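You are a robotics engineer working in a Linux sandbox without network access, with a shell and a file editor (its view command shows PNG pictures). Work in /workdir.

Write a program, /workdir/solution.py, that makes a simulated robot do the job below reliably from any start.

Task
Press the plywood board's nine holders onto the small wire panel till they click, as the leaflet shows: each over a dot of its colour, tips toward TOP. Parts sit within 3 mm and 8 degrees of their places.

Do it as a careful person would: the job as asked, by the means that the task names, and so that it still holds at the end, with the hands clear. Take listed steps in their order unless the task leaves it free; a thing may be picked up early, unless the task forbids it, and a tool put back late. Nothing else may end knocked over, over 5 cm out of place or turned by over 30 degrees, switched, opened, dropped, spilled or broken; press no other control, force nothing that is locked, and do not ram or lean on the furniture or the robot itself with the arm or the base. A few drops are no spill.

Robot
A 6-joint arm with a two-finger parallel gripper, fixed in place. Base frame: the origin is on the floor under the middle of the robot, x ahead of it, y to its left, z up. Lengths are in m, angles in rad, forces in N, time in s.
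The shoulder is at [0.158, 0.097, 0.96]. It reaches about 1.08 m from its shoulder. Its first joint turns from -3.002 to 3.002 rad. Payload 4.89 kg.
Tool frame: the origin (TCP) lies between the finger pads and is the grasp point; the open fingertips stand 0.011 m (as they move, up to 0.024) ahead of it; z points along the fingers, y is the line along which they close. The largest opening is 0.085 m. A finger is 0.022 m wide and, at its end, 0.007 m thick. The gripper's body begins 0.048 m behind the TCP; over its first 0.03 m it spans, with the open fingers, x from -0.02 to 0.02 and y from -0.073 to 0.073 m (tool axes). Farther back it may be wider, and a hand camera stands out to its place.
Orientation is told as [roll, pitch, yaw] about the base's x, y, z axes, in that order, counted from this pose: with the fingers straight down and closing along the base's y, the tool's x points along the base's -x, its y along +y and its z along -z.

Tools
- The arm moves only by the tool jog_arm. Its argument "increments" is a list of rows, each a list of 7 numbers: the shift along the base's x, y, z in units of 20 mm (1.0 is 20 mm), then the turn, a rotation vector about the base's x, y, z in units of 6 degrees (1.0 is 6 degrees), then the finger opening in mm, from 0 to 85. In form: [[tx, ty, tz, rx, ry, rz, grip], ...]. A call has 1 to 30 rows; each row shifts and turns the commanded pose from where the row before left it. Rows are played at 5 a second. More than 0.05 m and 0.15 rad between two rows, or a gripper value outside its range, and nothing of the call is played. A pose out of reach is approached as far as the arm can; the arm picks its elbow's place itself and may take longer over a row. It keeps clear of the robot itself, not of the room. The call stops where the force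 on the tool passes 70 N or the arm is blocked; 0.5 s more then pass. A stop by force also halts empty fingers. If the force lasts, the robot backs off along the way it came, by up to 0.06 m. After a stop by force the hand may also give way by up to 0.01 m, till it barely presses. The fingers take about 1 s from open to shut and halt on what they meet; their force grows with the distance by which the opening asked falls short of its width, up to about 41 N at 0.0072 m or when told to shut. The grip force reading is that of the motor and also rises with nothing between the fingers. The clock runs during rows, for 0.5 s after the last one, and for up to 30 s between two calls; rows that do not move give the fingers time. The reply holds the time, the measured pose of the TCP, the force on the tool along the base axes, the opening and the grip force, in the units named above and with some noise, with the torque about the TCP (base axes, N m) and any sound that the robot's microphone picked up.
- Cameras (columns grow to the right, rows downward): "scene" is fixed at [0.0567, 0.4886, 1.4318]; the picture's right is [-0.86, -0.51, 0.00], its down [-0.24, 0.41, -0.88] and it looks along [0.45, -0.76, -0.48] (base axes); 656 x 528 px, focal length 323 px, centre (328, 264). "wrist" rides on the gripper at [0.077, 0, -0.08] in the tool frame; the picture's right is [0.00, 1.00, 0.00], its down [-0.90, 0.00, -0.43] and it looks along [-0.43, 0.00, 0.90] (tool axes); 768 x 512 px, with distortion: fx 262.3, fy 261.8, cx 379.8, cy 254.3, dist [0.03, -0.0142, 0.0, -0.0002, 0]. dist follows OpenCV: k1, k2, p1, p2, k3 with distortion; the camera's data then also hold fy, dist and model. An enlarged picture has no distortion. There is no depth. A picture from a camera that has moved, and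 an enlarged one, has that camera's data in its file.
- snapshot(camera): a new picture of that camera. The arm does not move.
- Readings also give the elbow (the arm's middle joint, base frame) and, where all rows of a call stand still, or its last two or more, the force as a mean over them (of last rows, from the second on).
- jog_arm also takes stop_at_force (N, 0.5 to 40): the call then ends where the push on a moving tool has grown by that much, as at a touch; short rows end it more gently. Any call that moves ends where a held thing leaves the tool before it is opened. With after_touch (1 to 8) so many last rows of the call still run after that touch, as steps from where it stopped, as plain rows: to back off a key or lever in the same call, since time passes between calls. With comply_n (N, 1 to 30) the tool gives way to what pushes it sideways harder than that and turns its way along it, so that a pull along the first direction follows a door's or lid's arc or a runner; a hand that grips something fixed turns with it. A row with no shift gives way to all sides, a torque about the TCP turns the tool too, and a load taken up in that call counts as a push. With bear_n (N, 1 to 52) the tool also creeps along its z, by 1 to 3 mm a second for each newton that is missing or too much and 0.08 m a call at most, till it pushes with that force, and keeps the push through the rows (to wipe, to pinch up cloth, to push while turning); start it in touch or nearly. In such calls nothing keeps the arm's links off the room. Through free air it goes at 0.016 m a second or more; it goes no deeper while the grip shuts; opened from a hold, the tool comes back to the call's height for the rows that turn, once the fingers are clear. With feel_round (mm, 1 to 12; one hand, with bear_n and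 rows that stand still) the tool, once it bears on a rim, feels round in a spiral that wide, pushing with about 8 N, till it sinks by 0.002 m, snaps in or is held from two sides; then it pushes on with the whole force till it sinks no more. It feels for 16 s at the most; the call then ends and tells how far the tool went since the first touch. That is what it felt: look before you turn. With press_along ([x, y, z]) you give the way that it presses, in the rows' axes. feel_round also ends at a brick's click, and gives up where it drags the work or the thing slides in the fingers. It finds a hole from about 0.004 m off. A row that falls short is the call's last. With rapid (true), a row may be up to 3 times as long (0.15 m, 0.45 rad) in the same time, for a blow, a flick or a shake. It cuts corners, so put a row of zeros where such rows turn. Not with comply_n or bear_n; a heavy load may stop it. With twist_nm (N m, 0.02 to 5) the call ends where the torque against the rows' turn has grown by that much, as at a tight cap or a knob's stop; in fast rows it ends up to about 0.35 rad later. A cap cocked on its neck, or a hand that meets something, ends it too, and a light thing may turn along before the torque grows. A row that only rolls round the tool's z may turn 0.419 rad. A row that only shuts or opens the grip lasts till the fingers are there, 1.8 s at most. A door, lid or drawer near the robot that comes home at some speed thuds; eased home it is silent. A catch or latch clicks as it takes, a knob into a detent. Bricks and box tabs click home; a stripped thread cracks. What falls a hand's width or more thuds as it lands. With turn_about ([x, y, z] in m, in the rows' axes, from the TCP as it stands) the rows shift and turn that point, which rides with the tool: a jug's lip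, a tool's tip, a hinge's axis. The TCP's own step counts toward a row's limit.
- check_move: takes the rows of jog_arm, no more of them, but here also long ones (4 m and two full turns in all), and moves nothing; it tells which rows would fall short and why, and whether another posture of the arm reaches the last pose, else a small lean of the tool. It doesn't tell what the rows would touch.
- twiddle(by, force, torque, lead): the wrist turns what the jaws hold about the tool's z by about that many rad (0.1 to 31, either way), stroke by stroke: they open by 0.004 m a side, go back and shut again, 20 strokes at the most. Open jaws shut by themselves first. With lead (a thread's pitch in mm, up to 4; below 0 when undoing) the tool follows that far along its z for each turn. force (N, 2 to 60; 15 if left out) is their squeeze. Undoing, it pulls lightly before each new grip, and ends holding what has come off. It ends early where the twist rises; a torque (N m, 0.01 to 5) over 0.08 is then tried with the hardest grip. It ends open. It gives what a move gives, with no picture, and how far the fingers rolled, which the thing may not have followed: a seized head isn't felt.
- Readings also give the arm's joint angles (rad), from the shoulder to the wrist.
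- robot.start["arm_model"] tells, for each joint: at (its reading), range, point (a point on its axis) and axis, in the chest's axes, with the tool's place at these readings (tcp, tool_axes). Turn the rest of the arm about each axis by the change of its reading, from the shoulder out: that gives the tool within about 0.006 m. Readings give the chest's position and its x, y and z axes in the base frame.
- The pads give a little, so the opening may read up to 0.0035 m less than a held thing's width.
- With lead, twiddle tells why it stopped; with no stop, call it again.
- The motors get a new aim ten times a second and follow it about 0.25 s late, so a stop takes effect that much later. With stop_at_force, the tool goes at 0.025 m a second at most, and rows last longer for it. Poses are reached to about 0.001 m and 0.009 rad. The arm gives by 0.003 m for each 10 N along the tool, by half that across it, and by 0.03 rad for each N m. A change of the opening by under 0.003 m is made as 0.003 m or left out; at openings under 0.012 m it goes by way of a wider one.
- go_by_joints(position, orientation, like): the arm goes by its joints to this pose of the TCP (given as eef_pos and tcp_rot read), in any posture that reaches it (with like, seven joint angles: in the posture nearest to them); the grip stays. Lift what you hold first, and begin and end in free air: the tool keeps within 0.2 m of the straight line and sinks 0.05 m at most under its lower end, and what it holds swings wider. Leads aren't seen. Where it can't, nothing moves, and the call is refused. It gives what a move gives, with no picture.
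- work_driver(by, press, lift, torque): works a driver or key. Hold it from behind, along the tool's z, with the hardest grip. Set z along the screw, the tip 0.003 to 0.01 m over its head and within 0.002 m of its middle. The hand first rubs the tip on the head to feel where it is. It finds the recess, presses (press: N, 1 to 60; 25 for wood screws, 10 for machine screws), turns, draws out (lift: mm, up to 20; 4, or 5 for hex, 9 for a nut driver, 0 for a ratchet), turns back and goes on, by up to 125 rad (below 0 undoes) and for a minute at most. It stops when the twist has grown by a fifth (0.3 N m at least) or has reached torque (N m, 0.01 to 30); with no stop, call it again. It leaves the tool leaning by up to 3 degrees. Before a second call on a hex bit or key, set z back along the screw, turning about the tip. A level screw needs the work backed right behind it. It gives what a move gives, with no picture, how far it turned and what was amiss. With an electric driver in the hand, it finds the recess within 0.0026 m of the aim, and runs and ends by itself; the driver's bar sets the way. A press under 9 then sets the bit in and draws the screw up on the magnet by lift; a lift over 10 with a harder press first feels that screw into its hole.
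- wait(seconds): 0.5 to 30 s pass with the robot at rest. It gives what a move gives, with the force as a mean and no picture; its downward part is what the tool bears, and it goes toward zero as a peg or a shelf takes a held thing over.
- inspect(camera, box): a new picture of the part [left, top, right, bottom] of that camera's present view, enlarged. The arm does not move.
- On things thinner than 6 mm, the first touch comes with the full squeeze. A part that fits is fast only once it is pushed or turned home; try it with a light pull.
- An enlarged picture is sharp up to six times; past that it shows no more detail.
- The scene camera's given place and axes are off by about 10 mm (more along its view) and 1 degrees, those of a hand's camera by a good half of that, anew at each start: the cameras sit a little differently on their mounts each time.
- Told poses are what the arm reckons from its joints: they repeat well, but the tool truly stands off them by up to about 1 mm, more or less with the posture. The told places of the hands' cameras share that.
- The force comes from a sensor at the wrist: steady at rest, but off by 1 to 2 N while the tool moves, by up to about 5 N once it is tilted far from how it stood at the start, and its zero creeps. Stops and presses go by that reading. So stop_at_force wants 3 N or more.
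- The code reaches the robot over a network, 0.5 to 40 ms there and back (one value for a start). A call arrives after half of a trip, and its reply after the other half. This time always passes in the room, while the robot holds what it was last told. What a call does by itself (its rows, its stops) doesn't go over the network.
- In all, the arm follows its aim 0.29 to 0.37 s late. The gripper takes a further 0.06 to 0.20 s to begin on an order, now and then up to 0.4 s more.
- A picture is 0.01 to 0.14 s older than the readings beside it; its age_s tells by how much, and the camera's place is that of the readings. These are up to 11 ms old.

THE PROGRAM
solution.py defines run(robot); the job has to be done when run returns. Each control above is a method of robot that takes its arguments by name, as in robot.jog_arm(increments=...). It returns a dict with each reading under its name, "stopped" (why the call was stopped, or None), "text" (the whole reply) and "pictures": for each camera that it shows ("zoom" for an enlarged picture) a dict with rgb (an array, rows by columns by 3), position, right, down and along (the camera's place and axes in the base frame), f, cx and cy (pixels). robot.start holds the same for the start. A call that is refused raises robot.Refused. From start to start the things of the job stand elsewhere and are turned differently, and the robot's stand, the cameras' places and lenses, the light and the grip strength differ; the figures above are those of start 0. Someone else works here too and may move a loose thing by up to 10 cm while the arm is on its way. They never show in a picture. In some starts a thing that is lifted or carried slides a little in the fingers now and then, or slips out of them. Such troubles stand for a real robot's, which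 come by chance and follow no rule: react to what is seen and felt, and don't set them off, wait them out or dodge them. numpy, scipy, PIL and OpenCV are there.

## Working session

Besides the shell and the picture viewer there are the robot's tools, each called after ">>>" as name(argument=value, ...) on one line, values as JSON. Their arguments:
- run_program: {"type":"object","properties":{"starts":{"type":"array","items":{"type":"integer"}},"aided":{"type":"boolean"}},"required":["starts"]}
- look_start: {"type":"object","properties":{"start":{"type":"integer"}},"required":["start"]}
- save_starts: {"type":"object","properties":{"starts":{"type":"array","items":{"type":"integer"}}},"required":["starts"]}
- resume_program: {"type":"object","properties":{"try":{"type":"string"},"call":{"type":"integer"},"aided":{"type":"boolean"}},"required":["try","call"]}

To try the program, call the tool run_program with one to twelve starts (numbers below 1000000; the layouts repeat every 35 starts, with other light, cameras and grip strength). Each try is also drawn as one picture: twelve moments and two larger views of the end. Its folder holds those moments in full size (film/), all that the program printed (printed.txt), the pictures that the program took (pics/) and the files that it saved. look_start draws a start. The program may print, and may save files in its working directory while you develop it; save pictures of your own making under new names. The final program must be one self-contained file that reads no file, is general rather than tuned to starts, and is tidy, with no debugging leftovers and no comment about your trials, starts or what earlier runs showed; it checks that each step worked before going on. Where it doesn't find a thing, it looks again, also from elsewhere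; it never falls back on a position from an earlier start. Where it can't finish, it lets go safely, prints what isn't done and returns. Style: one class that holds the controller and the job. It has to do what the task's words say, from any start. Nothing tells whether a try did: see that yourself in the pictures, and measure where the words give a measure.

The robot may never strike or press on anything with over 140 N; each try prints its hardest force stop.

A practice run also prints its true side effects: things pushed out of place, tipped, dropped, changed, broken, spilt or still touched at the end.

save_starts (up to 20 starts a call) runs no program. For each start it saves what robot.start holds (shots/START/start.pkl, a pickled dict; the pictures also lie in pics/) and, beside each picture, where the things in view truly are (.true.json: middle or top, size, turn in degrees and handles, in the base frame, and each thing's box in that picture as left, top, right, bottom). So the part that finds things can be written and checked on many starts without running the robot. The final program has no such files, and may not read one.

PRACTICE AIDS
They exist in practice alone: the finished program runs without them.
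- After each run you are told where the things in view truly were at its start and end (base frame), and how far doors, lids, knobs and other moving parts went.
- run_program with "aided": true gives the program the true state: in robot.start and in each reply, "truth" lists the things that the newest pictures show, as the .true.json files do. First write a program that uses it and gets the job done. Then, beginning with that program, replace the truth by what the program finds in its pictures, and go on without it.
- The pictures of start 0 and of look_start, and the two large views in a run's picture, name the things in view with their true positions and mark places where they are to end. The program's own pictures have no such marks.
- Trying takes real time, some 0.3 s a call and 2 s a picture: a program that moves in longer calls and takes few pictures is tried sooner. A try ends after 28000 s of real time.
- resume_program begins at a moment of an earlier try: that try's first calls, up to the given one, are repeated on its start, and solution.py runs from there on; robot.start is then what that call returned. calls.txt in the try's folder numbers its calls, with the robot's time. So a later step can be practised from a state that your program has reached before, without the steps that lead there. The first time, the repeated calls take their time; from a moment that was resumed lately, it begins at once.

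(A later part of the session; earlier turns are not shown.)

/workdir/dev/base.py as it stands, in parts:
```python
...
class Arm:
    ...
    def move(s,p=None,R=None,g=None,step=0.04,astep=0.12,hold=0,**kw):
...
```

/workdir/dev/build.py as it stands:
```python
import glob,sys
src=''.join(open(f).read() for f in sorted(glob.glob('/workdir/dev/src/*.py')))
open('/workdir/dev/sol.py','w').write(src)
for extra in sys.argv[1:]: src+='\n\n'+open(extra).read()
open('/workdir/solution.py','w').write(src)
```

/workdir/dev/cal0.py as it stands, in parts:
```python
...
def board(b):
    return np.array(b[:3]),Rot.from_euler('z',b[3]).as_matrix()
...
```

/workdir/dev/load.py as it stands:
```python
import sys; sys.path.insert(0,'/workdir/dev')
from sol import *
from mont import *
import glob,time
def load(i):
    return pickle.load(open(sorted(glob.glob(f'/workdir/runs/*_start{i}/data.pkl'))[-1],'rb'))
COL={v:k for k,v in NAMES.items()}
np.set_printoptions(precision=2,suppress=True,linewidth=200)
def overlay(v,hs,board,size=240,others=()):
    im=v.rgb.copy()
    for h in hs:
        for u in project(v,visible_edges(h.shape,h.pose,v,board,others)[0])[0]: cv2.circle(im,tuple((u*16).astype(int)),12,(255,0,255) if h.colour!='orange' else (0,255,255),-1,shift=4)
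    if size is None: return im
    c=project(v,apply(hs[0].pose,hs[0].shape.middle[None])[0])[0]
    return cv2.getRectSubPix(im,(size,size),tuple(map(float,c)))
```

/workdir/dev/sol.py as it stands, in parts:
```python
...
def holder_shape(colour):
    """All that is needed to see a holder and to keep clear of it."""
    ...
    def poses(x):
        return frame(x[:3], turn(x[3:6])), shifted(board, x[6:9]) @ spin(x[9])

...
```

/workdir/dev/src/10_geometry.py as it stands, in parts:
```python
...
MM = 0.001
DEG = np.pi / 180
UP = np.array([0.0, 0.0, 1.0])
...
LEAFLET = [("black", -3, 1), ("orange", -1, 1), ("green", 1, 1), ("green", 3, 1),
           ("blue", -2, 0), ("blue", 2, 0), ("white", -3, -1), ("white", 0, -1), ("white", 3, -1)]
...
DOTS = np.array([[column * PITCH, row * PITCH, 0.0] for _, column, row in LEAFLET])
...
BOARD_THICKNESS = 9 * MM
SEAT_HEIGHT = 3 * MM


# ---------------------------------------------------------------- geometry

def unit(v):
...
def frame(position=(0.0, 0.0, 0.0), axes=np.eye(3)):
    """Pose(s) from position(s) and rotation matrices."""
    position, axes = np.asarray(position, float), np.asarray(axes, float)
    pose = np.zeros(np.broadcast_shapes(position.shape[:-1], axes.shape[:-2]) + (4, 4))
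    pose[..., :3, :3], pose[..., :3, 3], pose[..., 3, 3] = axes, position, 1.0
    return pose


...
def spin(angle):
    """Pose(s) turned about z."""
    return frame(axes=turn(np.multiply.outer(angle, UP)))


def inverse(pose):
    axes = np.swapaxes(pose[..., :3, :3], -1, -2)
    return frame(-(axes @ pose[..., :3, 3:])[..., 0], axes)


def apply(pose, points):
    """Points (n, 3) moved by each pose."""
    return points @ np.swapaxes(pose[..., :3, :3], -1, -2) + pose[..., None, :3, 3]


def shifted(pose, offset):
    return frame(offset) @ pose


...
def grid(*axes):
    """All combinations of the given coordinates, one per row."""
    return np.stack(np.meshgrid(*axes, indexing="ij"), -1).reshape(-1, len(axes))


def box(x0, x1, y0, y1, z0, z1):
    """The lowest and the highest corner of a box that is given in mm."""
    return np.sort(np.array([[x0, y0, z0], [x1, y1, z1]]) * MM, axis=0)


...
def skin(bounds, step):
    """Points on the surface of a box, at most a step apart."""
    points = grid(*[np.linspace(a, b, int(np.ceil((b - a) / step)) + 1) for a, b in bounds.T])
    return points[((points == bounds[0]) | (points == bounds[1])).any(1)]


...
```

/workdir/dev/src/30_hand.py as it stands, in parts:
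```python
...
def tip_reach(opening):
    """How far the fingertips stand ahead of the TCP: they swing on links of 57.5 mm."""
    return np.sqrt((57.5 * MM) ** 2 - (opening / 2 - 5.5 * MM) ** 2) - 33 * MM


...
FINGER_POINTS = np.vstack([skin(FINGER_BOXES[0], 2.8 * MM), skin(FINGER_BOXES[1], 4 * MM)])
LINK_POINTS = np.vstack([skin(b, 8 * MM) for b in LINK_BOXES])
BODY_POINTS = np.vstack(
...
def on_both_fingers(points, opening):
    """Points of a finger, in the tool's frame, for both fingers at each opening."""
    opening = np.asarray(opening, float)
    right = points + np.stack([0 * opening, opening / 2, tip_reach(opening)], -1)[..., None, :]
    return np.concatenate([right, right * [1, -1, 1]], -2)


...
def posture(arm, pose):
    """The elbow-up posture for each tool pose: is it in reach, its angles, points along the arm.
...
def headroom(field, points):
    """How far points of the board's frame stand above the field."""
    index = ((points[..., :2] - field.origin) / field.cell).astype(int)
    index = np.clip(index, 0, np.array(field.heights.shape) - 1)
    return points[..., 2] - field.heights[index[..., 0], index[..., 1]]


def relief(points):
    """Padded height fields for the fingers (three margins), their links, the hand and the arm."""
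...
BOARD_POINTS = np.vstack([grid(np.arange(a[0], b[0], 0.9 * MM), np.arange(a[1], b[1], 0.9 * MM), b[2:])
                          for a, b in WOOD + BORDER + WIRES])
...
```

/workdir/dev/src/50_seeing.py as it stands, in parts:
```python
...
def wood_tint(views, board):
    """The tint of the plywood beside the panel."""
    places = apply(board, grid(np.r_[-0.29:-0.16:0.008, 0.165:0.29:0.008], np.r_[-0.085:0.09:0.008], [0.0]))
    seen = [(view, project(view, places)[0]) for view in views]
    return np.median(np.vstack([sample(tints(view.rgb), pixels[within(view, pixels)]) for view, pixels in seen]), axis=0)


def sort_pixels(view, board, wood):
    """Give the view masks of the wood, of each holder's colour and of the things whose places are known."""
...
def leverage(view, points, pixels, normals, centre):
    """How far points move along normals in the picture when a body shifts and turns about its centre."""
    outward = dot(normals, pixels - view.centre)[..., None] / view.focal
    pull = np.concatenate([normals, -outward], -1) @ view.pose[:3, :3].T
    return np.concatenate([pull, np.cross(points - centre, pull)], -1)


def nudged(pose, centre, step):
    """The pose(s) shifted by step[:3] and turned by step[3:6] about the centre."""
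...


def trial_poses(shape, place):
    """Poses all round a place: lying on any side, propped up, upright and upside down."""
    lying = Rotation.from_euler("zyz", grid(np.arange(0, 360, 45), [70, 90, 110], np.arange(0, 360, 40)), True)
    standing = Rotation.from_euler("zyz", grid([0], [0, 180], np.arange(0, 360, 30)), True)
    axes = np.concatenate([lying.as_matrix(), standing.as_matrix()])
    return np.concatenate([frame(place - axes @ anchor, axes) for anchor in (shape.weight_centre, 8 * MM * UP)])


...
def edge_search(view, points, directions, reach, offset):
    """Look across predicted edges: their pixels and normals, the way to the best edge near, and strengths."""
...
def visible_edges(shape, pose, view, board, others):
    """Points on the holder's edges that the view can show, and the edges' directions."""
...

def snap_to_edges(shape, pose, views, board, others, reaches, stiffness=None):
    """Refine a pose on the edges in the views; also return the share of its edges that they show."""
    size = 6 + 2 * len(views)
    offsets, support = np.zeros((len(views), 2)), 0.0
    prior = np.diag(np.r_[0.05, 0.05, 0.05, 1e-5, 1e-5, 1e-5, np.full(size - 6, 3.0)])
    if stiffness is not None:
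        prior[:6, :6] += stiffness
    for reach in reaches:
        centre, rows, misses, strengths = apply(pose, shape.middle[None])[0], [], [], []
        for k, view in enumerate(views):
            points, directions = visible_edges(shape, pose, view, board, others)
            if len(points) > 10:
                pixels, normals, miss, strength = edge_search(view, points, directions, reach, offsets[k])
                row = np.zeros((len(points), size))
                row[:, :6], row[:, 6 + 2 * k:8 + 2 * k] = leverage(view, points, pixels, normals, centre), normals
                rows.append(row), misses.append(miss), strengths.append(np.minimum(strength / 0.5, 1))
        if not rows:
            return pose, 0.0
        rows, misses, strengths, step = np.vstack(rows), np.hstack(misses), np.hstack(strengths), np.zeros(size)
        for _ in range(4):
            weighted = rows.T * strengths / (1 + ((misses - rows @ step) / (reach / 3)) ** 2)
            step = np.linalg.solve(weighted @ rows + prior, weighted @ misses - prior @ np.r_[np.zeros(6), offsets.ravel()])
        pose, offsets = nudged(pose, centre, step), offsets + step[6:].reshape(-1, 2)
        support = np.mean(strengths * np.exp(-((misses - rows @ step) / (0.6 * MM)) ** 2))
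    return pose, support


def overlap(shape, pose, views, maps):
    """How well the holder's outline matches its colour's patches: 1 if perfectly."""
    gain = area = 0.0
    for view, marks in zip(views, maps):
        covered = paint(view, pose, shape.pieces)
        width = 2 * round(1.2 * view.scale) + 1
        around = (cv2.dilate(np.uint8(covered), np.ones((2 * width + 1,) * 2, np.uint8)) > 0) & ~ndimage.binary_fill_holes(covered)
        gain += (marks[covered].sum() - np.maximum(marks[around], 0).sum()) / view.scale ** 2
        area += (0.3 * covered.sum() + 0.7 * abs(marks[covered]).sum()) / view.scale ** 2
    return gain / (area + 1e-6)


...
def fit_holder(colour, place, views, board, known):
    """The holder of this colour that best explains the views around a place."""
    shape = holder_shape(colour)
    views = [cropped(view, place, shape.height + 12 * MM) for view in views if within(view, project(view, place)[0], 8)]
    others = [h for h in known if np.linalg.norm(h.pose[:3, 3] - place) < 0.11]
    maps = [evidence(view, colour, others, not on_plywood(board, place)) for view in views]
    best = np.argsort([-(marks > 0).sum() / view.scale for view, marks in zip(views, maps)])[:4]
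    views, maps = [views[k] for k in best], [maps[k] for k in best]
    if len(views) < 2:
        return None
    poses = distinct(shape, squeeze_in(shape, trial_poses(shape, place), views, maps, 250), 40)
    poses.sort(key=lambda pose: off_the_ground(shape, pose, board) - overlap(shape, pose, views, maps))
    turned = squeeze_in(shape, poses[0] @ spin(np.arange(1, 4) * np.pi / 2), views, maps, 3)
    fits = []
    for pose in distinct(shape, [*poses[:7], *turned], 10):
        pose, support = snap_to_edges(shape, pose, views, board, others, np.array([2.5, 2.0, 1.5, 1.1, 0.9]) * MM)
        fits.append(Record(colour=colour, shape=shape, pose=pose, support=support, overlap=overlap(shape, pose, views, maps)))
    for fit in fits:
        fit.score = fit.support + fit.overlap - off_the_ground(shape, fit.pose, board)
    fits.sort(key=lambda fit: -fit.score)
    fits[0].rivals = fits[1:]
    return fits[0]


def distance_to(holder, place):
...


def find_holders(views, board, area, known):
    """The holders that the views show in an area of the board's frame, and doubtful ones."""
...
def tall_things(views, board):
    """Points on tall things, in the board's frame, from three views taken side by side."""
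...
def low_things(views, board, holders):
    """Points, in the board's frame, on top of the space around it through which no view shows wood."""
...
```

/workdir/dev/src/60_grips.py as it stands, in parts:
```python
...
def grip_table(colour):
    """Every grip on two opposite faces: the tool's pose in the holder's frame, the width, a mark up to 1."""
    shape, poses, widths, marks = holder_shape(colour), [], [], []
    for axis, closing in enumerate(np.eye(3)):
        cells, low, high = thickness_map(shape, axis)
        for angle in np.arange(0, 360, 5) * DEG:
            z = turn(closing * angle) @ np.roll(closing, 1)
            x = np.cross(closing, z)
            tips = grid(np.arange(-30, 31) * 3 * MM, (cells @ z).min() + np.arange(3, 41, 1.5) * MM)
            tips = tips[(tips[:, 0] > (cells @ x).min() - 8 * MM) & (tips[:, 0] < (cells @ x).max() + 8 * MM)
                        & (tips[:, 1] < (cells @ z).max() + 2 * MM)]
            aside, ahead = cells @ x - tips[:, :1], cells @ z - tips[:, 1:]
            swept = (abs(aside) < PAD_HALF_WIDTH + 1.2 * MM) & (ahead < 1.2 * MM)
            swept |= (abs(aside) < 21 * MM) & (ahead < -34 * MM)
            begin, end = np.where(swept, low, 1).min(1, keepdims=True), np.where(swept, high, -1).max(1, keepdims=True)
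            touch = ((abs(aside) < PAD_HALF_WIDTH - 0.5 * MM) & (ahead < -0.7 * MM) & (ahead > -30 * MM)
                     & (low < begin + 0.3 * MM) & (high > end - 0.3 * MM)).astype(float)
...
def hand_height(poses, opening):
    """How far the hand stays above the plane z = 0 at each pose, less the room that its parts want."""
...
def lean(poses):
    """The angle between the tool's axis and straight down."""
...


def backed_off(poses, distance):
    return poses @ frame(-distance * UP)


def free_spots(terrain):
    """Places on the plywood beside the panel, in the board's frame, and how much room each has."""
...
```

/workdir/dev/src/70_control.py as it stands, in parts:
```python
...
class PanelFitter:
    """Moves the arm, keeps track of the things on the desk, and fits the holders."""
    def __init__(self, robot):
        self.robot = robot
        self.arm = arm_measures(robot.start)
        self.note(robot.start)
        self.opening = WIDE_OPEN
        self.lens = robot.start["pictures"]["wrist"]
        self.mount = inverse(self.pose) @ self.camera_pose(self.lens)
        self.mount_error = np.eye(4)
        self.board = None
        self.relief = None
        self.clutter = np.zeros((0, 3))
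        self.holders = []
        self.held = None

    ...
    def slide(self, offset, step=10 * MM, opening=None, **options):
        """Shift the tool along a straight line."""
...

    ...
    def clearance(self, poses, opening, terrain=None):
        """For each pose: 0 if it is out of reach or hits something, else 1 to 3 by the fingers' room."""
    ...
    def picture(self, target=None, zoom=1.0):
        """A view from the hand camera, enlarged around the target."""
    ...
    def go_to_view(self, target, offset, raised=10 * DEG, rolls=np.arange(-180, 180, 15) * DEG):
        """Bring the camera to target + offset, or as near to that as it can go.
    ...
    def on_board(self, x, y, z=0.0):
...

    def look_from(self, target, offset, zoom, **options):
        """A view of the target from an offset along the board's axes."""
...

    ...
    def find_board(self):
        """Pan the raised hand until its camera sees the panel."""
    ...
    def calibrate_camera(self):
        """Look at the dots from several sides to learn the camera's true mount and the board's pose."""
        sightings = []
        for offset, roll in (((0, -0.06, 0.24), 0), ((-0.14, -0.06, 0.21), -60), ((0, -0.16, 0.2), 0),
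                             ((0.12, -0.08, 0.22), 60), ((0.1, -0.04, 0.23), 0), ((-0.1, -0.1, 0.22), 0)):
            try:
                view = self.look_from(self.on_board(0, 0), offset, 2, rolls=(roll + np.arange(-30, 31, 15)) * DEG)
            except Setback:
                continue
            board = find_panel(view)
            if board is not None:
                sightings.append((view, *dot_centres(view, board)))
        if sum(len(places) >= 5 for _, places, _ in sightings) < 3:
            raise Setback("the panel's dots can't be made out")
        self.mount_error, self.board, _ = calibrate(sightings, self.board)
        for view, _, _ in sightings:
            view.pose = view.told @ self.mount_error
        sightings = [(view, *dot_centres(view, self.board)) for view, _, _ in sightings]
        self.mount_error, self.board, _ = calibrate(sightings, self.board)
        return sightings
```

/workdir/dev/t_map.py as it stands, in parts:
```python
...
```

```bash
cd /workdir && python3 - <<'E'
p='dev/src/60_grips.py'; s=open(p).read()
s=s.replace("np.arange(3, 41, 1.5) * MM)","np.arange(3, 60, 1.5) * MM)")
open(p,'w').write(s)

p='dev/src/50_seeing.py'; s=open(p).read()
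a=s.index('def snap_to_edges'); b=s.index('def overlap')
s=s[:a]+'''def snap_to_edges(shape, pose, views, board, others, reaches, stiffness=np.zeros((6, 6))):
    """Refine a pose on the edges in the views; also return the share of its edges that they show.

    The stiffness ties the pose to where it began.  Of several views each may be a little off.
    """
    size = 6 + 2 * len(views)
    prior = np.diag(np.r_[np.zeros(6), np.full(size - 6, 3.0 if len(views) > 1 else 1e6)])
    prior[:6, :6] = stiffness
    damping = np.diag(np.r_[0.05, 0.05, 0.05, 1e-5, 1e-5, 1e-5, np.zeros(size - 6)])
    moved, support = np.zeros(size), 0.0
    for reach in reaches:
        centre, rows, misses, strengths = middle_of(shape, pose), [], [], []
        for k, view in enumerate(views):
            points, directions = visible_edges(shape, pose, view, board, others)
            if len(points) > 10:
                own = slice(6 + 2 * k, 8 + 2 * k)
                pixels, normals, miss, strength = edge_search(view, points, directions, reach, moved[own])
                row = np.zeros((len(points), size))
                row[:, :6], row[:, own] = leverage(view, points, pixels, normals, centre), normals
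                rows.append(row), misses.append(miss), strengths.append(np.minimum(strength / 0.5, 1))
        if not rows:
            return pose, 0.0
        rows, misses, strengths, step = np.vstack(rows), np.hstack(misses), np.hstack(strengths), np.zeros(size)
        for _ in range(4):
            weighted = rows.T * strengths / (1 + ((misses - rows @ step) / (reach / 3)) ** 2)
            step = np.linalg.solve(weighted @ rows + prior + damping, weighted @ misses - prior @ moved)
        pose, moved = nudged(pose, centre, step), moved + step
        support = np.mean(strengths * np.exp(-((misses - rows @ step) / (0.6 * MM)) ** 2))
    return pose, support


'''+s[b:]
s=s.replace('''def trial_poses(''','''def middle_of(shape, pose):
    return pose[:3, :3] @ shape.middle + pose[:3, 3]


def trial_poses(''')
s=s.replace("    fits.sort(key=lambda fit: -fit.score)\n    fits[0].rivals = fits[1:]\n    return fits[0]","    return max(fits, key=lambda fit: fit.score)")
open(p,'w').write(s)

p='dev/src/70_control.py'; s=open(p).read()
s=s.replace("        self.holders = []\n","        self.wood = None\n        self.loose = []\n        self.seated = {}\n")
s=s.replace("        return sightings\n",'''        self.wood = wood_tint([view for view, _, _ in sightings], self.board)

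    def side_by_side(self, x):
        """Three views of the desk from high up, for depth."""
        views = [self.look_from(self.on_board(x, 0.12), [0, -0.3, 0.42], 1, rolls=np.array([0, -10, 10]) * DEG)]
        for _ in range(2):
            self.slide(self.pose[:3, 1] * 35 * MM, step=35 * MM)
            views.append(self.picture())
        return views

    def learn_desk(self):
        """Find the board, calibrate the camera, and map what stands around the board."""
        self.find_board()
        triples = [self.side_by_side(x) for x in (0.28, -0.2)]
        self.relief = relief(np.vstack([BOARD_POINTS, *(tall_things(views, self.board) for views in triples)]))
        self.calibrate_camera()
        for view in sum(triples, []):
            view.pose = view.told @ self.mount_error
        self.clutter = np.vstack([tall_things(views, self.board) for views in triples])
        self.relief = self.terrain()
        views = self.survey()
        self.clutter = np.vstack([self.clutter, low_things(views, self.board, self.loose)])
        self.relief = self.terrain()

    # ------------------------------------------------------------ keeping track of the holders

    def neighbours(self, holder=None):
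        """All known holders but this one."""
        return [other for other in [*self.loose, *self.seated.values()] if other is not holder]

    def terrain(self, without=None):
        """The relief of the board, the things around it and the holders."""
        to_board = inverse(self.board)
        holders = [apply(to_board @ other.pose, other.shape.surface) for other in self.neighbours(without)]
        return relief(np.vstack([BOARD_POINTS, self.clutter, *holders]))

    def sorted_view(self, target, zoom):
        view = self.picture(target, zoom)
        sort_pixels(view, self.board, self.wood)
        return view

    def views_from(self, stations, zoom, **options):
        """Views from those of the (target, offset) stations that the camera can get to."""
        views = []
        for target, offset in stations:
            try:
                self.go_to_view(target, self.board[:3, :3] @ offset, **options)
                views.append(self.sorted_view(target, zoom))
            except Setback:
                continue
        return views

    def missing(self, colour):
        return sum(step[0] == colour for step in LEAFLET) - sum(h.colour == colour for h in self.neighbours())

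    def take_stock(self, found):
        """Add holders to the loose ones, but no more of a colour than the leaflet has."""
        for holder in sorted(found, key=lambda h: -h.score):
            if self.missing(holder.colour) > 0:
                self.loose.append(holder)
        self.relief = self.terrain()

    def survey(self):
        """Look over the whole board for the loose holders; look closer at doubtful ones if some are missing."""
        stations = [(x, 0.09) for x in (-0.3, -0.1, 0.1, 0.28)] + [(x, -0.14) for x in (0.33, 0.1, -0.1, -0.33)]
        views = self.views_from([(self.on_board(0.85 * x, 0.02), [0.15 * x, y - 0.02, 0.26]) for x, y in stations],
                                1.5, raised=20 * DEG, rolls=np.r_[-10:11:10, 170:191:10] * DEG)
        found, doubtful = find_holders(views, self.board, SEARCH_AREA, list(self.seated.values()))
        self.loose = []
        self.take_stock(found)
        places = [middle_of(h.shape, h.pose) for h in doubtful]
        outside = np.maximum(abs(apply(inverse(self.board), np.reshape(places, (-1, 3)))[:, :2]) - [0.32, 0.13], 0)
        for k in np.argsort([10 * gap.max() - h.score for gap, h in zip(outside, doubtful)])[:12]:
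            if self.missing(doubtful[k].colour) > 0 and outside[k].max() < 0.08:
                self.look_closely(places[k])
        return views

    def look_closely(self, place):
        """Renew what is known of the loose holders around a place."""
        offsets = [(0.1, -0.07, 0.15), (-0.11, -0.04, 0.15), (0, 0.03, 0.19)]
        views = self.views_from([(place, offset) for offset in offsets], 2.6, raised=14 * DEG)
        centre = apply(inverse(self.board), place[None])[0, :2]

        def near(holder):
            return np.linalg.norm(middle_of(holder.shape, holder.pose) - place) < 50 * MM

        self.loose = [holder for holder in self.loose if not near(holder)]
        found = find_holders(views, self.board, centre + [[-0.075], [0.075]], self.neighbours())[0]
        for holder in list(self.loose):
            if any(distance_to(holder, middle_of(new.shape, new.pose)) < 6 * MM and new.colour == holder.colour
                   for new in found):
                self.loose = [other for other in self.loose if other is not holder]
        self.take_stock(found)
''')
open(p,'w').write(s)
p='dev/src/10_geometry.py'; s=open(p).read()
s=s.replace("SEAT_HEIGHT = 3 * MM\n","SEAT_HEIGHT = 3 * MM\nSEARCH_AREA = np.array([[-0.43, -0.15], [0.43, 0.23]])\nHOVER = 35 * MM\nFINGER_ROOM = 9 * MM\n")
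open(p,'w').write(s)
E
cat > dev/src/75_plan.py <<'E'

    # ------------------------------------------------------------ choosing grips and places

    def entry(self, poses, widths, openings, terrain):
        """How freely the open hand comes to each pose along its axis, shuts and rises: 0 (not at all) to 3."""
        widths, openings = (np.broadcast_to(values, len(poses)) for values in (widths, openings))
        grade = np.full(len(poses), 3)
        checks = [(poses, openings), (poses, widths), (shifted(poses, HOVER * UP), widths)]
        checks += [(backed_off(poses, back), openings) for back in (5 * MM, 12 * MM, 22 * MM, HOVER)]
        for trial, opening in checks:
            left = np.flatnonzero(grade)
            grade[left] = np.minimum(grade[left], self.clearance(trial[left], opening[left], terrain))
        return grade

    def seat_poses(self, step):
        """The poses in which a step's holder may sit on its crossing."""
        turns = [0.0, np.pi] if holder_shape(LEAFLET[step][0]).symmetric else [0.0]
        return self.board @ frame(DOTS[step] + SEAT_HEIGHT * UP) @ spin(np.array(turns))

    def set_down_pose(self, holder, rest, grip, width, terrain):
        """A roomy place on the plywood to put the holder down in a resting pose, or None."""
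        spots, room = free_spots(terrain)
        upright = rest[2, 2] > 0.9
        here, robot = apply(inverse(self.board), np.array([holder.pose[:3, 3], self.arm.shoulder]))
        way = np.linalg.norm((spots - here)[:, :2], axis=1)
        cost = (way / 0.2 - np.minimum(room, 45 * MM) / (12 * MM) + np.linalg.norm(spots - robot, axis=1) / 0.25
                + sum(np.linalg.norm(spots - spot, axis=1) < 25 * MM for spot in self.poor_spots))
        chosen = [k for k in np.argsort(cost) if room[k] > (20 * MM if upright else holder.shape.height / 2 + 6 * MM)][:40]
        if not chosen:
            return None
        swings = np.arange(-165, 181, 15) * DEG if upright else np.arange(-30, 31, 15) * DEG
        index, swing = grid(chosen, swings).T
        index = index.astype(int)
        toward_robot = np.arctan2(*(robot - spots[index]).T[1::-1])
        centred = shifted(rest, -middle_of(holder.shape, rest) * [1, 1, 0])
        places = self.board @ frame(spots[index]) @ spin(toward_robot + swing) @ centred
        grade = self.entry(places @ grip, width, width + FINGER_ROOM, terrain)
        effort = np.linalg.norm(posture(self.arm, places @ grip)[1] - posture(self.arm, holder.pose @ grip)[1], axis=1)
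        cost = np.where(grade >= 2, cost[index] + 0.2 * effort + (3 - grade) + (0 if upright else abs(swing)), np.inf)
        return places[cost.argmin()] if np.isfinite(cost.min()) else None

    def purposes(self, holder, step, terrain):
        """What can be done with the holder: for each purpose its resting pose and every grip's cost."""
        table = grip_table(holder.colour)
        options = []
        for k, rest in enumerate(holder.shape.rests):
            placed = rest @ table.poses
            fits = (lean(placed) < 61 * DEG) & (hand_height(placed, table.widths + FINGER_ROOM) > 0)
            cost = (1.0 if k == 0 else 2.2 + (rest[2, 2] > 0.15)) + 0.3 * (lean(placed) / (45 * DEG)) ** 2
            options.append((rest, np.where(fits, cost, np.inf)))
        if step is not None:
            aside = np.linalg.norm(table.poses[:, :2, 3], axis=1)
            straight = np.flatnonzero((lean(table.poses) < 11 * DEG) & (aside < 5 * MM) & (table.marks > 0.45))
            widths, cost = table.widths[straight], np.full(len(table.poses), np.inf)
            grade = np.max([self.entry(seat @ table.poses[straight], widths, widths + FINGER_ROOM, terrain)
                            for seat in self.seat_poses(step)], axis=0)
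            tip_height = table.poses[straight, 2, 3] - tip_reach(widths)
            cost[straight] = np.where(grade >= 2, 3 * lean(table.poses[straight]) + aside[straight] / (12 * MM)
                                      + tip_height / (40 * MM) + 0.3 * (3 - grade) - 1.5, np.inf)
            options.append((None, cost))
        return options

    def plan(self, holder, step=None):
        """The best next move for a holder: onto the step's crossing, else upright, else laid handily."""
        terrain, table = self.terrain(holder), grip_table(holder.colour)
        picks = holder.pose @ table.poses
        usable = np.flatnonzero(lean(picks) < 61 * DEG)
        tips = apply(inverse(self.board) @ picks[usable], on_both_fingers(TIP_POINTS, table.widths[usable] + 4 * MM))
        usable = usable[(headroom(terrain.fingers[0], tips).min(1) > 0) & posture(self.arm, picks[usable])[0]]
        options = self.purposes(holder, step, terrain)
        costs = np.array([cost[usable] for _, cost in options])
        purpose = costs.argmin(0)
        cost = costs.min(0) + 2 * (1 - table.marks[usable]) + 0.3 * (lean(picks[usable]) / (45 * DEG)) ** 2
        order = np.argsort(cost)[:np.isfinite(cost).sum()]
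        moves = []
        for batch in np.array_split(order, len(order) // 400 + 1):
            if not len(batch) or (len(moves) > 20 and sorted(move[0] for move in moves)[20] < cost[batch[0]]):
                break
            widths = table.widths[usable[batch]]
            for room, penalty in ((FINGER_ROOM, 0.0), (4.5 * MM, 0.4)):
                grade = self.entry(picks[usable[batch]], widths, np.maximum(widths + room, 13 * MM), terrain)
                moves += [(cost[k] + penalty + (0, 1.2, 0.3, 0)[g], k, room) for k, g in zip(batch, grade) if g]
        tried = set()
        for total, k, room in sorted(moves):
            rest, grip, width = options[purpose[k]][0], table.poses[usable[k]], table.widths[usable[k]]
            kind = (purpose[k], *np.round(grip[:3, :3], 2).ravel())
            if kind in tried or len(tried) > 25:
                continue
            tried.add(kind)
            if rest is None:
                seats = self.seat_poses(step)
                grade = self.entry(seats @ grip, width, width + FINGER_ROOM, terrain)
                place = seats[np.argmax(grade - abs(posture(self.arm, seats @ grip)[1][:, 3]) / 10)]
            else:
                place = self.set_down_pose(holder, rest, grip, width, terrain)
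            if place is not None:
                return Record(holder=holder, grip=grip, width=width, opening=max(width + room, 13 * MM), place=place,
                              seats=rest is None, cost=total, mark=table.marks[usable[k]])
        return None
E
python3 - <<'E'
p='/workdir/dev/src/30_hand.py'; s=open(p).read()
s=s.replace("LINK_POINTS =","TIP_POINTS = skin(box(-11, 11, 0, 7.5, 0, 0), 7.5 * MM)\nLINK_POINTS =",1)
open(p,'w').write(s)
p='/workdir/dev/src/70_control.py'; s=open(p).read()
s=s.replace("        self.seated = {}\n","        self.seated = {}\n        self.poor_spots = []\n")
open(p,'w').write(s)
E
python3 dev/build.py; cat >> dev/load.py <<'E'
def offline(i):
    R=pickle.load(open('/tmp/fits0.pkl','rb'))+pickle.load(open('/tmp/fits6.pkl','rb'))
    D=load(i); f=PanelFitter.__new__(PanelFitter); f.arm=D['arm']; f.board=D['board']; f.seated={}; f.poor_spots=[]; f.held=None
    f.clutter=np.vstack(pickle.load(open(f'/tmp/clutter{i}.pkl','rb'))); f.loose=[Record(colour=c,shape=holder_shape(c),pose=p) for j,c,p in R if j==i]
    f.relief=f.terrain(); return f
def tell(f,m):
    if m is None: return 'NONE'
    h=m.holder; kind='SEAT' if m.seats else 'stand' if m.place[2,2]>.9 else 'lay'
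    return '%s c%.2f m%.2f ax%s w%.0f o%.0f lean %d>%d'%(kind,m.cost,m.mark,'xyz'[abs(m.grip[:3,1]).argmax()],m.width*1e3,m.opening*1e3,np.degrees(lean(h.pose@m.grip)),np.degrees(lean(m.place@m.grip)))+(' tip%.1f'%((m.grip[2,3]-tip_reach(m.width))*1e3) if m.seats else ' at%s'%(apply(inverse(f.board),m.place[None,:3,3])[0,:2]*1e3).astype(int))
E
cat > dev/t_plan.py <<'E'
exec(open('/workdir/dev/load.py').read())
for i in map(int,sys.argv[1:]):
    f=offline(i)
    for step,(c,_,_) in enumerate(LEAFLET):
        hs=[h for h in f.loose if h.colour==c]
        if not hs: continue
        h=hs[0]; out=[]; t0=time.time(); xy=(apply(inverse(f.board),middle_of(h.shape,h.pose)[None])[0,:2]*1e3).astype(int)
        for n in range(4):
            m=f.plan(h,step); out.append(tell(f,m))
            if m is None: break
            h.pose=m.place
            if m.seats: break
        f.loose=[o for o in f.loose if o is not h]
        if m: f.seated[step]=h
        print(i,c[:3],xy,'%.0fs'%(time.time()-t0),' | '.join(out))
E
export OMP_NUM_THREADS=1; python3 dev/t_map.py >/dev/null; (python3 dev/t_plan.py 0 1 > /tmp/a.txt & python3 dev/t_plan.py 8 9 > /tmp/b.txt; wait); cat /tmp/a.txt /tmp/b.txt
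```

```text
0 bla [-232  -25] 5s lay c2.20 m1.00 axz w25 o34 lean 0>0 at[-233   -4] | stand c2.12 m0.74 axx w24 o33 lean 40>49 at[-230   -5] | SEAT c-1.15 m1.00 axx w24 o33 lean 0>0 tip14.0
0 ora [  98 -112] 7s lay c3.51 m0.41 axx w18 o27 lean 29>5 at[207 -44] | lay c2.54 m0.83 axx w18 o27 lean 5>5 at[207 -34] | lay c2.54 m0.83 axx w18 o27 lean 5>5 at[207 -34] | lay c2.54 m0.83 axx w18 o27 lean 5>5 at[207 -34]
0 gre [295 -63] 7s lay c3.07 m0.72 axx w18 o27 lean 0>9 at[270  50] | lay c2.26 m0.97 axx w18 o27 lean 4>4 at[270  60] | lay c2.26 m0.97 axx w18 o27 lean 4>4 at[270  60] | lay c2.26 m0.97 axx w18 o27 lean 4>4 at[270  60]
0 gre [-228   68] 7s lay c3.24 m0.64 axy w5 o14 lean 6>6 at[-248   71] | lay c2.25 m0.97 axy w18 o27 lean 1>1 at[-248   71] | lay c2.25 m0.97 axy w18 o27 lean 1>1 at[-248   71] | lay c2.25 m0.97 axy w18 o27 lean 1>1 at[-248   71]
0 blu [195   8] 6s lay c2.26 m0.97 axx w18 o27 lean 4>4 at[204  29] | lay c2.26 m0.97 axx w18 o27 lean 4>4 at[204  39] | lay c2.26 m0.97 axx w18 o27 lean 4>4 at[204  49] | lay c2.26 m0.97 axx w18 o27 lean 4>4 at[204  59]
0 blu [-211  116] 1s NONE
0 whi [262 -36] 5s lay c2.26 m0.97 axy w18 o27 lean 4>4 at[266 -30] | lay c2.26 m0.97 axy w18 o27 lean 4>4 at[266 -30] | lay c2.26 m0.97 axy w18 o27 lean 4>4 at[266 -30] | lay c2.26 m0.97 axy w18 o27 lean 4>4 at[266 -30]
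0 whi [193 115] 5s lay c2.77 m0.71 axz w33 o42 lean 0>0 at[-204  -30] | lay c2.26 m0.97 axy w18 o27 lean 4>4 at[-204  -20] | lay c2.26 m0.97 axy w18 o27 lean 4>4 at[-204  -10] | lay c2.26 m0.97 axy w18 o27 lean 4>4 at[-204  -10]
0 whi [-177  116] 5s lay c2.51 m0.84 axz w33 o42 lean 0>0 at[-265  -20] | lay c2.26 m0.97 axy w18 o27 lean 4>4 at[-265  -20] | lay c2.26 m0.97 axy w18 o27 lean 4>4 at[-265  -20] | lay c2.26 m0.97 axy w18 o27 lean 4>4 at[-265  -20]
1 bla [-244   58] 5s lay c2.21 m1.00 axz w25 o34 lean 4>4 at[-243   56] | stand c2.12 m0.74 axx w24 o33 lean 40>49 at[-240   34] | SEAT c-1.15 m1.00 axx w24 o33 lean 0>0 tip14.0
1 ora [180  77] 3s stand c3.36 m0.16 axx w28 o37 lean 45>49 at[200  44] | SEAT c-1.00 m0.93 axx w28 o37 lean 0>0 tip14.5
1 gre [ 274 -114] 7s lay c2.65 m0.78 axy w18 o27 lean 1>1 at[239 -39] | lay c2.25 m0.97 axy w18 o27 lean 1>1 at[239 -39] | lay c2.25 m0.97 axy w18 o27 lean 1>1 at[239 -39] | lay c2.25 m0.97 axy w18 o27 lean 1>1 at[239 -39]
1 gre [-185   49] 7s lay c2.25 m0.97 axy w18 o27 lean 1>1 at[-206   71] | lay c2.25 m0.97 axy w18 o27 lean 1>1 at[-206   71] | lay c2.25 m0.97 axy w18 o27 lean 1>1 at[-206   71] | lay c2.25 m0.97 axy w18 o27 lean 1>1 at[-206   71]
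1 blu [ 194 -115] 5s lay c3.37 m0.42 axz w33 o42 lean 0>0 at[235  39] | lay c2.26 m0.97 axx w18 o27 lean 4>4 at[235  49] | lay c2.26 m0.97 axx w18 o27 lean 4>4 at[235  59] | lay c2.26 m0.97 axx w18 o27 lean 4>4 at[234  69]
1 blu [-312   20] 6s lay c3.72 m0.39 axz w33 o42 lean 0>0 at[-265    0] | lay c2.26 m0.97 axx w18 o27 lean 4>4 at[-265    9] | lay c2.26 m0.97 axx w18 o27 lean 4>4 at[-265   19] | lay c2.26 m0.97 axx w18 o27 lean 4>4 at[-264   29]
1 whi [275 -14] 5s lay c2.45 m0.88 axy w18 o27 lean 0>0 at[276  19] | lay c2.35 m0.92 axy w18 o27 lean 0>0 at[276  19] | lay c2.35 m0.92 axy w18 o27 lean 0>0 at[276  19] | lay c2.35 m0.92 axy w18 o27 lean 0>0 at[276  19]
1 whi [179 -15] 5s lay c2.26 m0.97 axy w18 o27 lean 4>4 at[204   9] | lay c2.26 m0.97 axy w18 o27 lean 4>4 at[204   9] | lay c2.26 m0.97 axy w18 o27 lean 4>4 at[204   9] | lay c2.26 m0.97 axy w18 o27 lean 4>4 at[204   9]
1 whi [-302  113] 5s lay c2.66 m0.97 axy w18 o27 lean 6>24 at[-275  -30] | lay c2.35 m0.92 axy w18 o27 lean 0>0 at[-275  -30] | lay c2.35 m0.92 axy w18 o27 lean 0>0 at[-275  -30] | lay c2.35 m0.92 axy w18 o27 lean 0>0 at[-275  -30]
8 bla [-319    6] 5s lay c2.48 m0.86 axx w24 o33 lean 1>0 at[-259  -23] | stand c2.12 m0.74 axx w24 o33 lean 39>49 at[-260  -26] | SEAT c-1.15 m1.00 axx w24 o33 lean 0>0 tip14.0
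8 ora [181 -73] 6s lay c2.76 m0.72 axx w18 o27 lean 0>0 at[214 -48] | lay c2.54 m0.83 axx w18 o27 lean 5>5 at[214 -48] | lay c2.54 m0.83 axx w18 o27 lean 5>5 at[214 -48] | lay c2.54 m0.83 axx w18 o27 lean 5>5 at[214 -48]
8 gre [279 -39] 7s lay c2.26 m0.97 axy w18 o27 lean 4>1 at[266   1] | lay c2.25 m0.97 axy w18 o27 lean 1>1 at[266  21] | lay c2.25 m0.97 axy w18 o27 lean 1>1 at[266  41] | lay c2.25 m0.97 axy w18 o27 lean 1>1 at[266  61]
8 gre [-192   -7] 7s lay c2.54 m0.98 axy w5 o14 lean 1>1 at[-210    0] | lay c2.25 m0.97 axy w18 o27 lean 1>1 at[-210    0] | lay c2.25 m0.97 axy w18 o27 lean 1>1 at[-210    0] | lay c2.25 m0.97 axy w18 o27 lean 1>1 at[-210    0]
8 blu [199  46] 6s lay c2.26 m0.97 axx w18 o27 lean 4>4 at[220  76] | lay c2.26 m0.97 axx w18 o27 lean 4>4 at[220  76] | lay c2.26 m0.97 axx w18 o27 lean 4>4 at[220  76] | lay c2.26 m0.97 axx w18 o27 lean 4>4 at[220  76]
8 blu [-216   41] 6s lay c2.26 m0.97 axx w18 o27 lean 4>4 at[-257  -31] | lay c2.26 m0.97 axx w18 o27 lean 4>4 at[-257  -31] | lay c2.26 m0.97 axx w18 o27 lean 4>4 at[-257  -31] | lay c2.26 m0.97 axx w18 o27 lean 4>4 at[-257  -31]
8 whi [183   8] 6s lay c2.26 m0.97 axy w18 o27 lean 5>4 at[202  20] | lay c2.26 m0.97 axy w18 o27 lean 4>4 at[202  20] | lay c2.26 m0.97 axy w18 o27 lean 4>4 at[202  20] | lay c2.26 m0.97 axy w18 o27 lean 4>4 at[202  20]
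8 whi [  79 -107] 4s lay c5.05 m0.17 axy w18 o27 lean 0>0 at[274 -50] | lay c2.35 m0.92 axy w18 o27 lean 0>0 at[274 -40] | lay c2.35 m0.92 axy w18 o27 lean 0>0 at[274 -30] | lay c2.35 m0.92 axy w18 o27 lean 0>0 at[274 -30]
8 whi [  37 -109] 5s lay c2.51 m0.84 axz w33 o42 lean 0>0 at[-236   59] | lay c2.26 m0.97 axy w18 o27 lean 4>4 at[-236   59] | lay c2.26 m0.97 axy w18 o27 lean 4>4 at[-236   59] | lay c2.26 m0.97 axy w18 o27 lean 4>4 at[-236   59]
9 bla [-223   48] 3s stand c2.13 m0.77 axx w24 o33 lean 29>59 at[-250   24] | SEAT c-1.15 m1.00 axx w24 o33 lean 0>0 tip14.0
9 ora [184  79] 4s lay c3.58 m0.46 axx w28 o37 lean 5>0 at[204  65] | lay c2.54 m0.83 axx w18 o27 lean 5>5 at[204  75] | lay c2.54 m0.83 axx w18 o27 lean 5>5 at[204  75] | lay c2.54 m0.83 axx w18 o27 lean 5>5 at[204  75]
9 gre [275  -4] 7s lay c2.71 m0.75 axy w18 o27 lean 3>1 at[268 -38] | lay c2.25 m0.97 axy w18 o27 lean 1>1 at[268 -38] | lay c2.25 m0.97 axy w18 o27 lean 1>1 at[268 -38] | lay c2.25 m0.97 axy w18 o27 lean 1>1 at[268 -38]
9 gre [-200  -44] 7s lay c2.25 m0.97 axy w18 o27 lean 1>1 at[-229  -39] | lay c2.25 m0.97 axy w18 o27 lean 1>1 at[-239  -19] | lay c2.25 m0.97 axy w18 o27 lean 1>1 at[-249    0] | lay c2.25 m0.97 axy w18 o27 lean 1>1 at[-259   20]
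9 blu [ 206 -108] 5s lay c3.72 m0.39 axz w33 o42 lean 0>0 at[193 -39] | lay c2.26 m0.97 axx w18 o27 lean 4>4 at[203 -49] | lay c2.26 m0.97 axx w18 o27 lean 4>4 at[203 -49] | lay c2.26 m0.97 axx w18 o27 lean 4>4 at[203 -49]
9 blu [-328    3] 5s lay c2.27 m0.97 axy w18 o27 lean 2>1 at[-204  -50] | lay c2.27 m0.97 axy w18 o27 lean 6>6 at[-204  -50] | lay c2.27 m0.97 axy w18 o27 lean 6>6 at[-204  -50] | lay c2.27 m0.97 axy w18 o27 lean 6>6 at[-204  -50]
9 whi [229 -15] 2s NONE
9 whi [229 -15] 4s lay c2.26 m0.97 axy w18 o27 lean 4>4 at[264  29] | lay c2.26 m0.97 axy w18 o27 lean 4>4 at[264  39] | lay c2.26 m0.97 axy w18 o27 lean 4>4 at[264  39] | lay c2.26 m0.97 axy w18 o27 lean 4>4 at[264  39]
9 whi [-178    2] 5s lay c3.01 m0.74 axy w18 o27 lean 0>0 at[-204   19] | lay c2.26 m0.97 axy w18 o27 lean 4>4 at[-204   39] | lay c2.26 m0.97 axy w18 o27 lean 4>4 at[-204   39] | lay c2.26 m0.97 axy w18 o27 lean 4>4 at[-204   39]
```

```bash
cd /workdir
python3 - <<'E'
p='dev/src/75_plan.py'; s=open(p).read()
s=s.replace("cost = (1.0 if k == 0 else 2.2 + (rest[2, 2] > 0.15)) + 0.3","cost = (1.0 if k == 0 else 3.2 + 3 * len(self.poor_spots) + (rest[2, 2] > 0.15)) + 0.3")
open(p,'w').write(s)
p='dev/t_plan.py'; s=open(p).read()
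s=s.replace("h=hs[0]; out=[];","h=hs[0]; out=[]; f.poor_spots=[];").replace("            h.pose=m.place\n","            h.pose=m.place\n            if m.place[2,2]<.9: f.poor_spots.append(apply(inverse(f.board),m.place[None,:3,3])[0])\n")
open(p,'w').write(s)
E
python3 dev/build.py; export OMP_NUM_THREADS=1; (python3 dev/t_plan.py 0 > /tmp/a.txt & python3 dev/t_plan.py 8 > /tmp/b.txt; wait); cat /tmp/a.txt /tmp/b.txt
```

```text
0 bla [-232  -25] 4s stand c2.21 m0.71 axx w24 o33 lean 34>54 at[-230  -16] | SEAT c-1.15 m1.00 axx w24 o33 lean 0>0 tip14.0
0 ora [  98 -112] 5s lay c4.51 m0.41 axx w18 o27 lean 29>5 at[207 -44] | stand c3.36 m0.17 axx w28 o37 lean 40>54 at[270  24] | SEAT c-1.00 m0.93 axx w28 o37 lean 0>0 tip14.5
0 gre [295 -63] 4s stand c3.21 m0.19 axx w9 o18 lean 20>59 at[200 -65] | SEAT c-0.67 m0.90 axx w9 o18 lean 0>0 tip25.0
0 gre [-228   68] 5s lay c4.24 m0.64 axy w5 o14 lean 6>6 at[-248   71] | stand c2.93 m0.38 axy w5 o14 lean 51>45 at[-240   44] | SEAT c-0.67 m0.90 axx w9 o18 lean 0>0 tip25.0
0 blu [195   8] 5s lay c3.26 m0.97 axx w18 o27 lean 4>4 at[205 -10] | stand c3.08 m0.26 axx w19 o28 lean 39>50 at[200 -46] | SEAT c-1.10 m1.00 axy w14 o23 lean 0>0 tip16.0
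0 blu [-211  116] 1s NONE
0 whi [262 -36] 3s stand c3.05 m0.29 axy w18 o27 lean 35>54 at[270 -36] | SEAT c-0.82 m0.86 axx w9 o18 lean 0>0 tip16.0
0 whi [193 115] 3s lay c3.77 m0.71 axz w33 o42 lean 0>0 at[204  69] | stand c3.34 m0.16 axy w15 o24 lean 30>59 at[200  44] | SEAT c-0.82 m0.86 axx w9 o18 lean 0>0 tip16.0
0 whi [-177  116] 3s lay c3.51 m0.84 axz w33 o42 lean 0>0 at[-203   60] | stand c3.05 m0.29 axy w18 o27 lean 35>54 at[-199   34] | SEAT c-0.82 m0.86 axx w9 o18 lean 0>0 tip16.0
8 bla [-319    6] 5s lay c3.48 m0.86 axx w24 o33 lean 1>0 at[-259  -23] | stand c2.12 m0.74 axx w24 o33 lean 39>49 at[-250  -55] | SEAT c-1.15 m1.00 axx w24 o33 lean 0>0 tip14.0
8 ora [181 -73] 5s lay c3.76 m0.72 axx w18 o27 lean 0>0 at[214 -48] | stand c3.36 m0.17 axx w28 o37 lean 40>54 at[270  24] | SEAT c-1.00 m0.93 axx w28 o37 lean 0>0 tip14.5
8 gre [279 -39] 3s stand c2.60 m0.66 axy w5 o14 lean 45>45 at[250 -46] | SEAT c-0.67 m0.90 axx w9 o18 lean 0>0 tip25.0
8 gre [-192   -7] 4s stand c3.09 m0.30 axy w5 o14 lean 55>39 at[-200  -26] | SEAT c-0.67 m0.90 axx w9 o18 lean 0>0 tip25.0
8 blu [199  46] 4s lay c3.26 m0.97 axx w18 o27 lean 4>4 at[240  56] | stand c3.10 m0.26 axx w19 o28 lean 34>54 at[250  14] | SEAT c-1.10 m1.00 axy w14 o23 lean 0>0 tip16.0
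8 blu [-216   41] 4s lay c3.26 m0.97 axx w18 o27 lean 4>4 at[-226   39] | stand c3.10 m0.26 axx w19 o28 lean 35>54 at[-210   -6] | SEAT c-1.10 m1.00 axy w14 o23 lean 0>0 tip16.0
8 whi [183   8] 5s lay c3.26 m0.97 axy w18 o27 lean 5>4 at[202  -9] | stand c2.94 m0.33 axy w18 o27 lean 45>45 at[200 -36] | SEAT c-0.82 m0.86 axx w9 o18 lean 0>0 tip16.0
8 whi [  79 -107] 3s lay c6.05 m0.17 axy w18 o27 lean 0>0 at[202 -49] | stand c2.94 m0.33 axy w18 o27 lean 45>45 at[220 -66] | SEAT c-0.82 m0.86 axx w9 o18 lean 0>0 tip16.0
8 whi [  37 -109] 4s lay c3.51 m0.84 axz w33 o42 lean 0>0 at[202 -39] | stand c2.94 m0.33 axy w18 o27 lean 45>45 at[200 -66] | SEAT c-0.82 m0.86 axx w9 o18 lean 0>0 tip16.0
```

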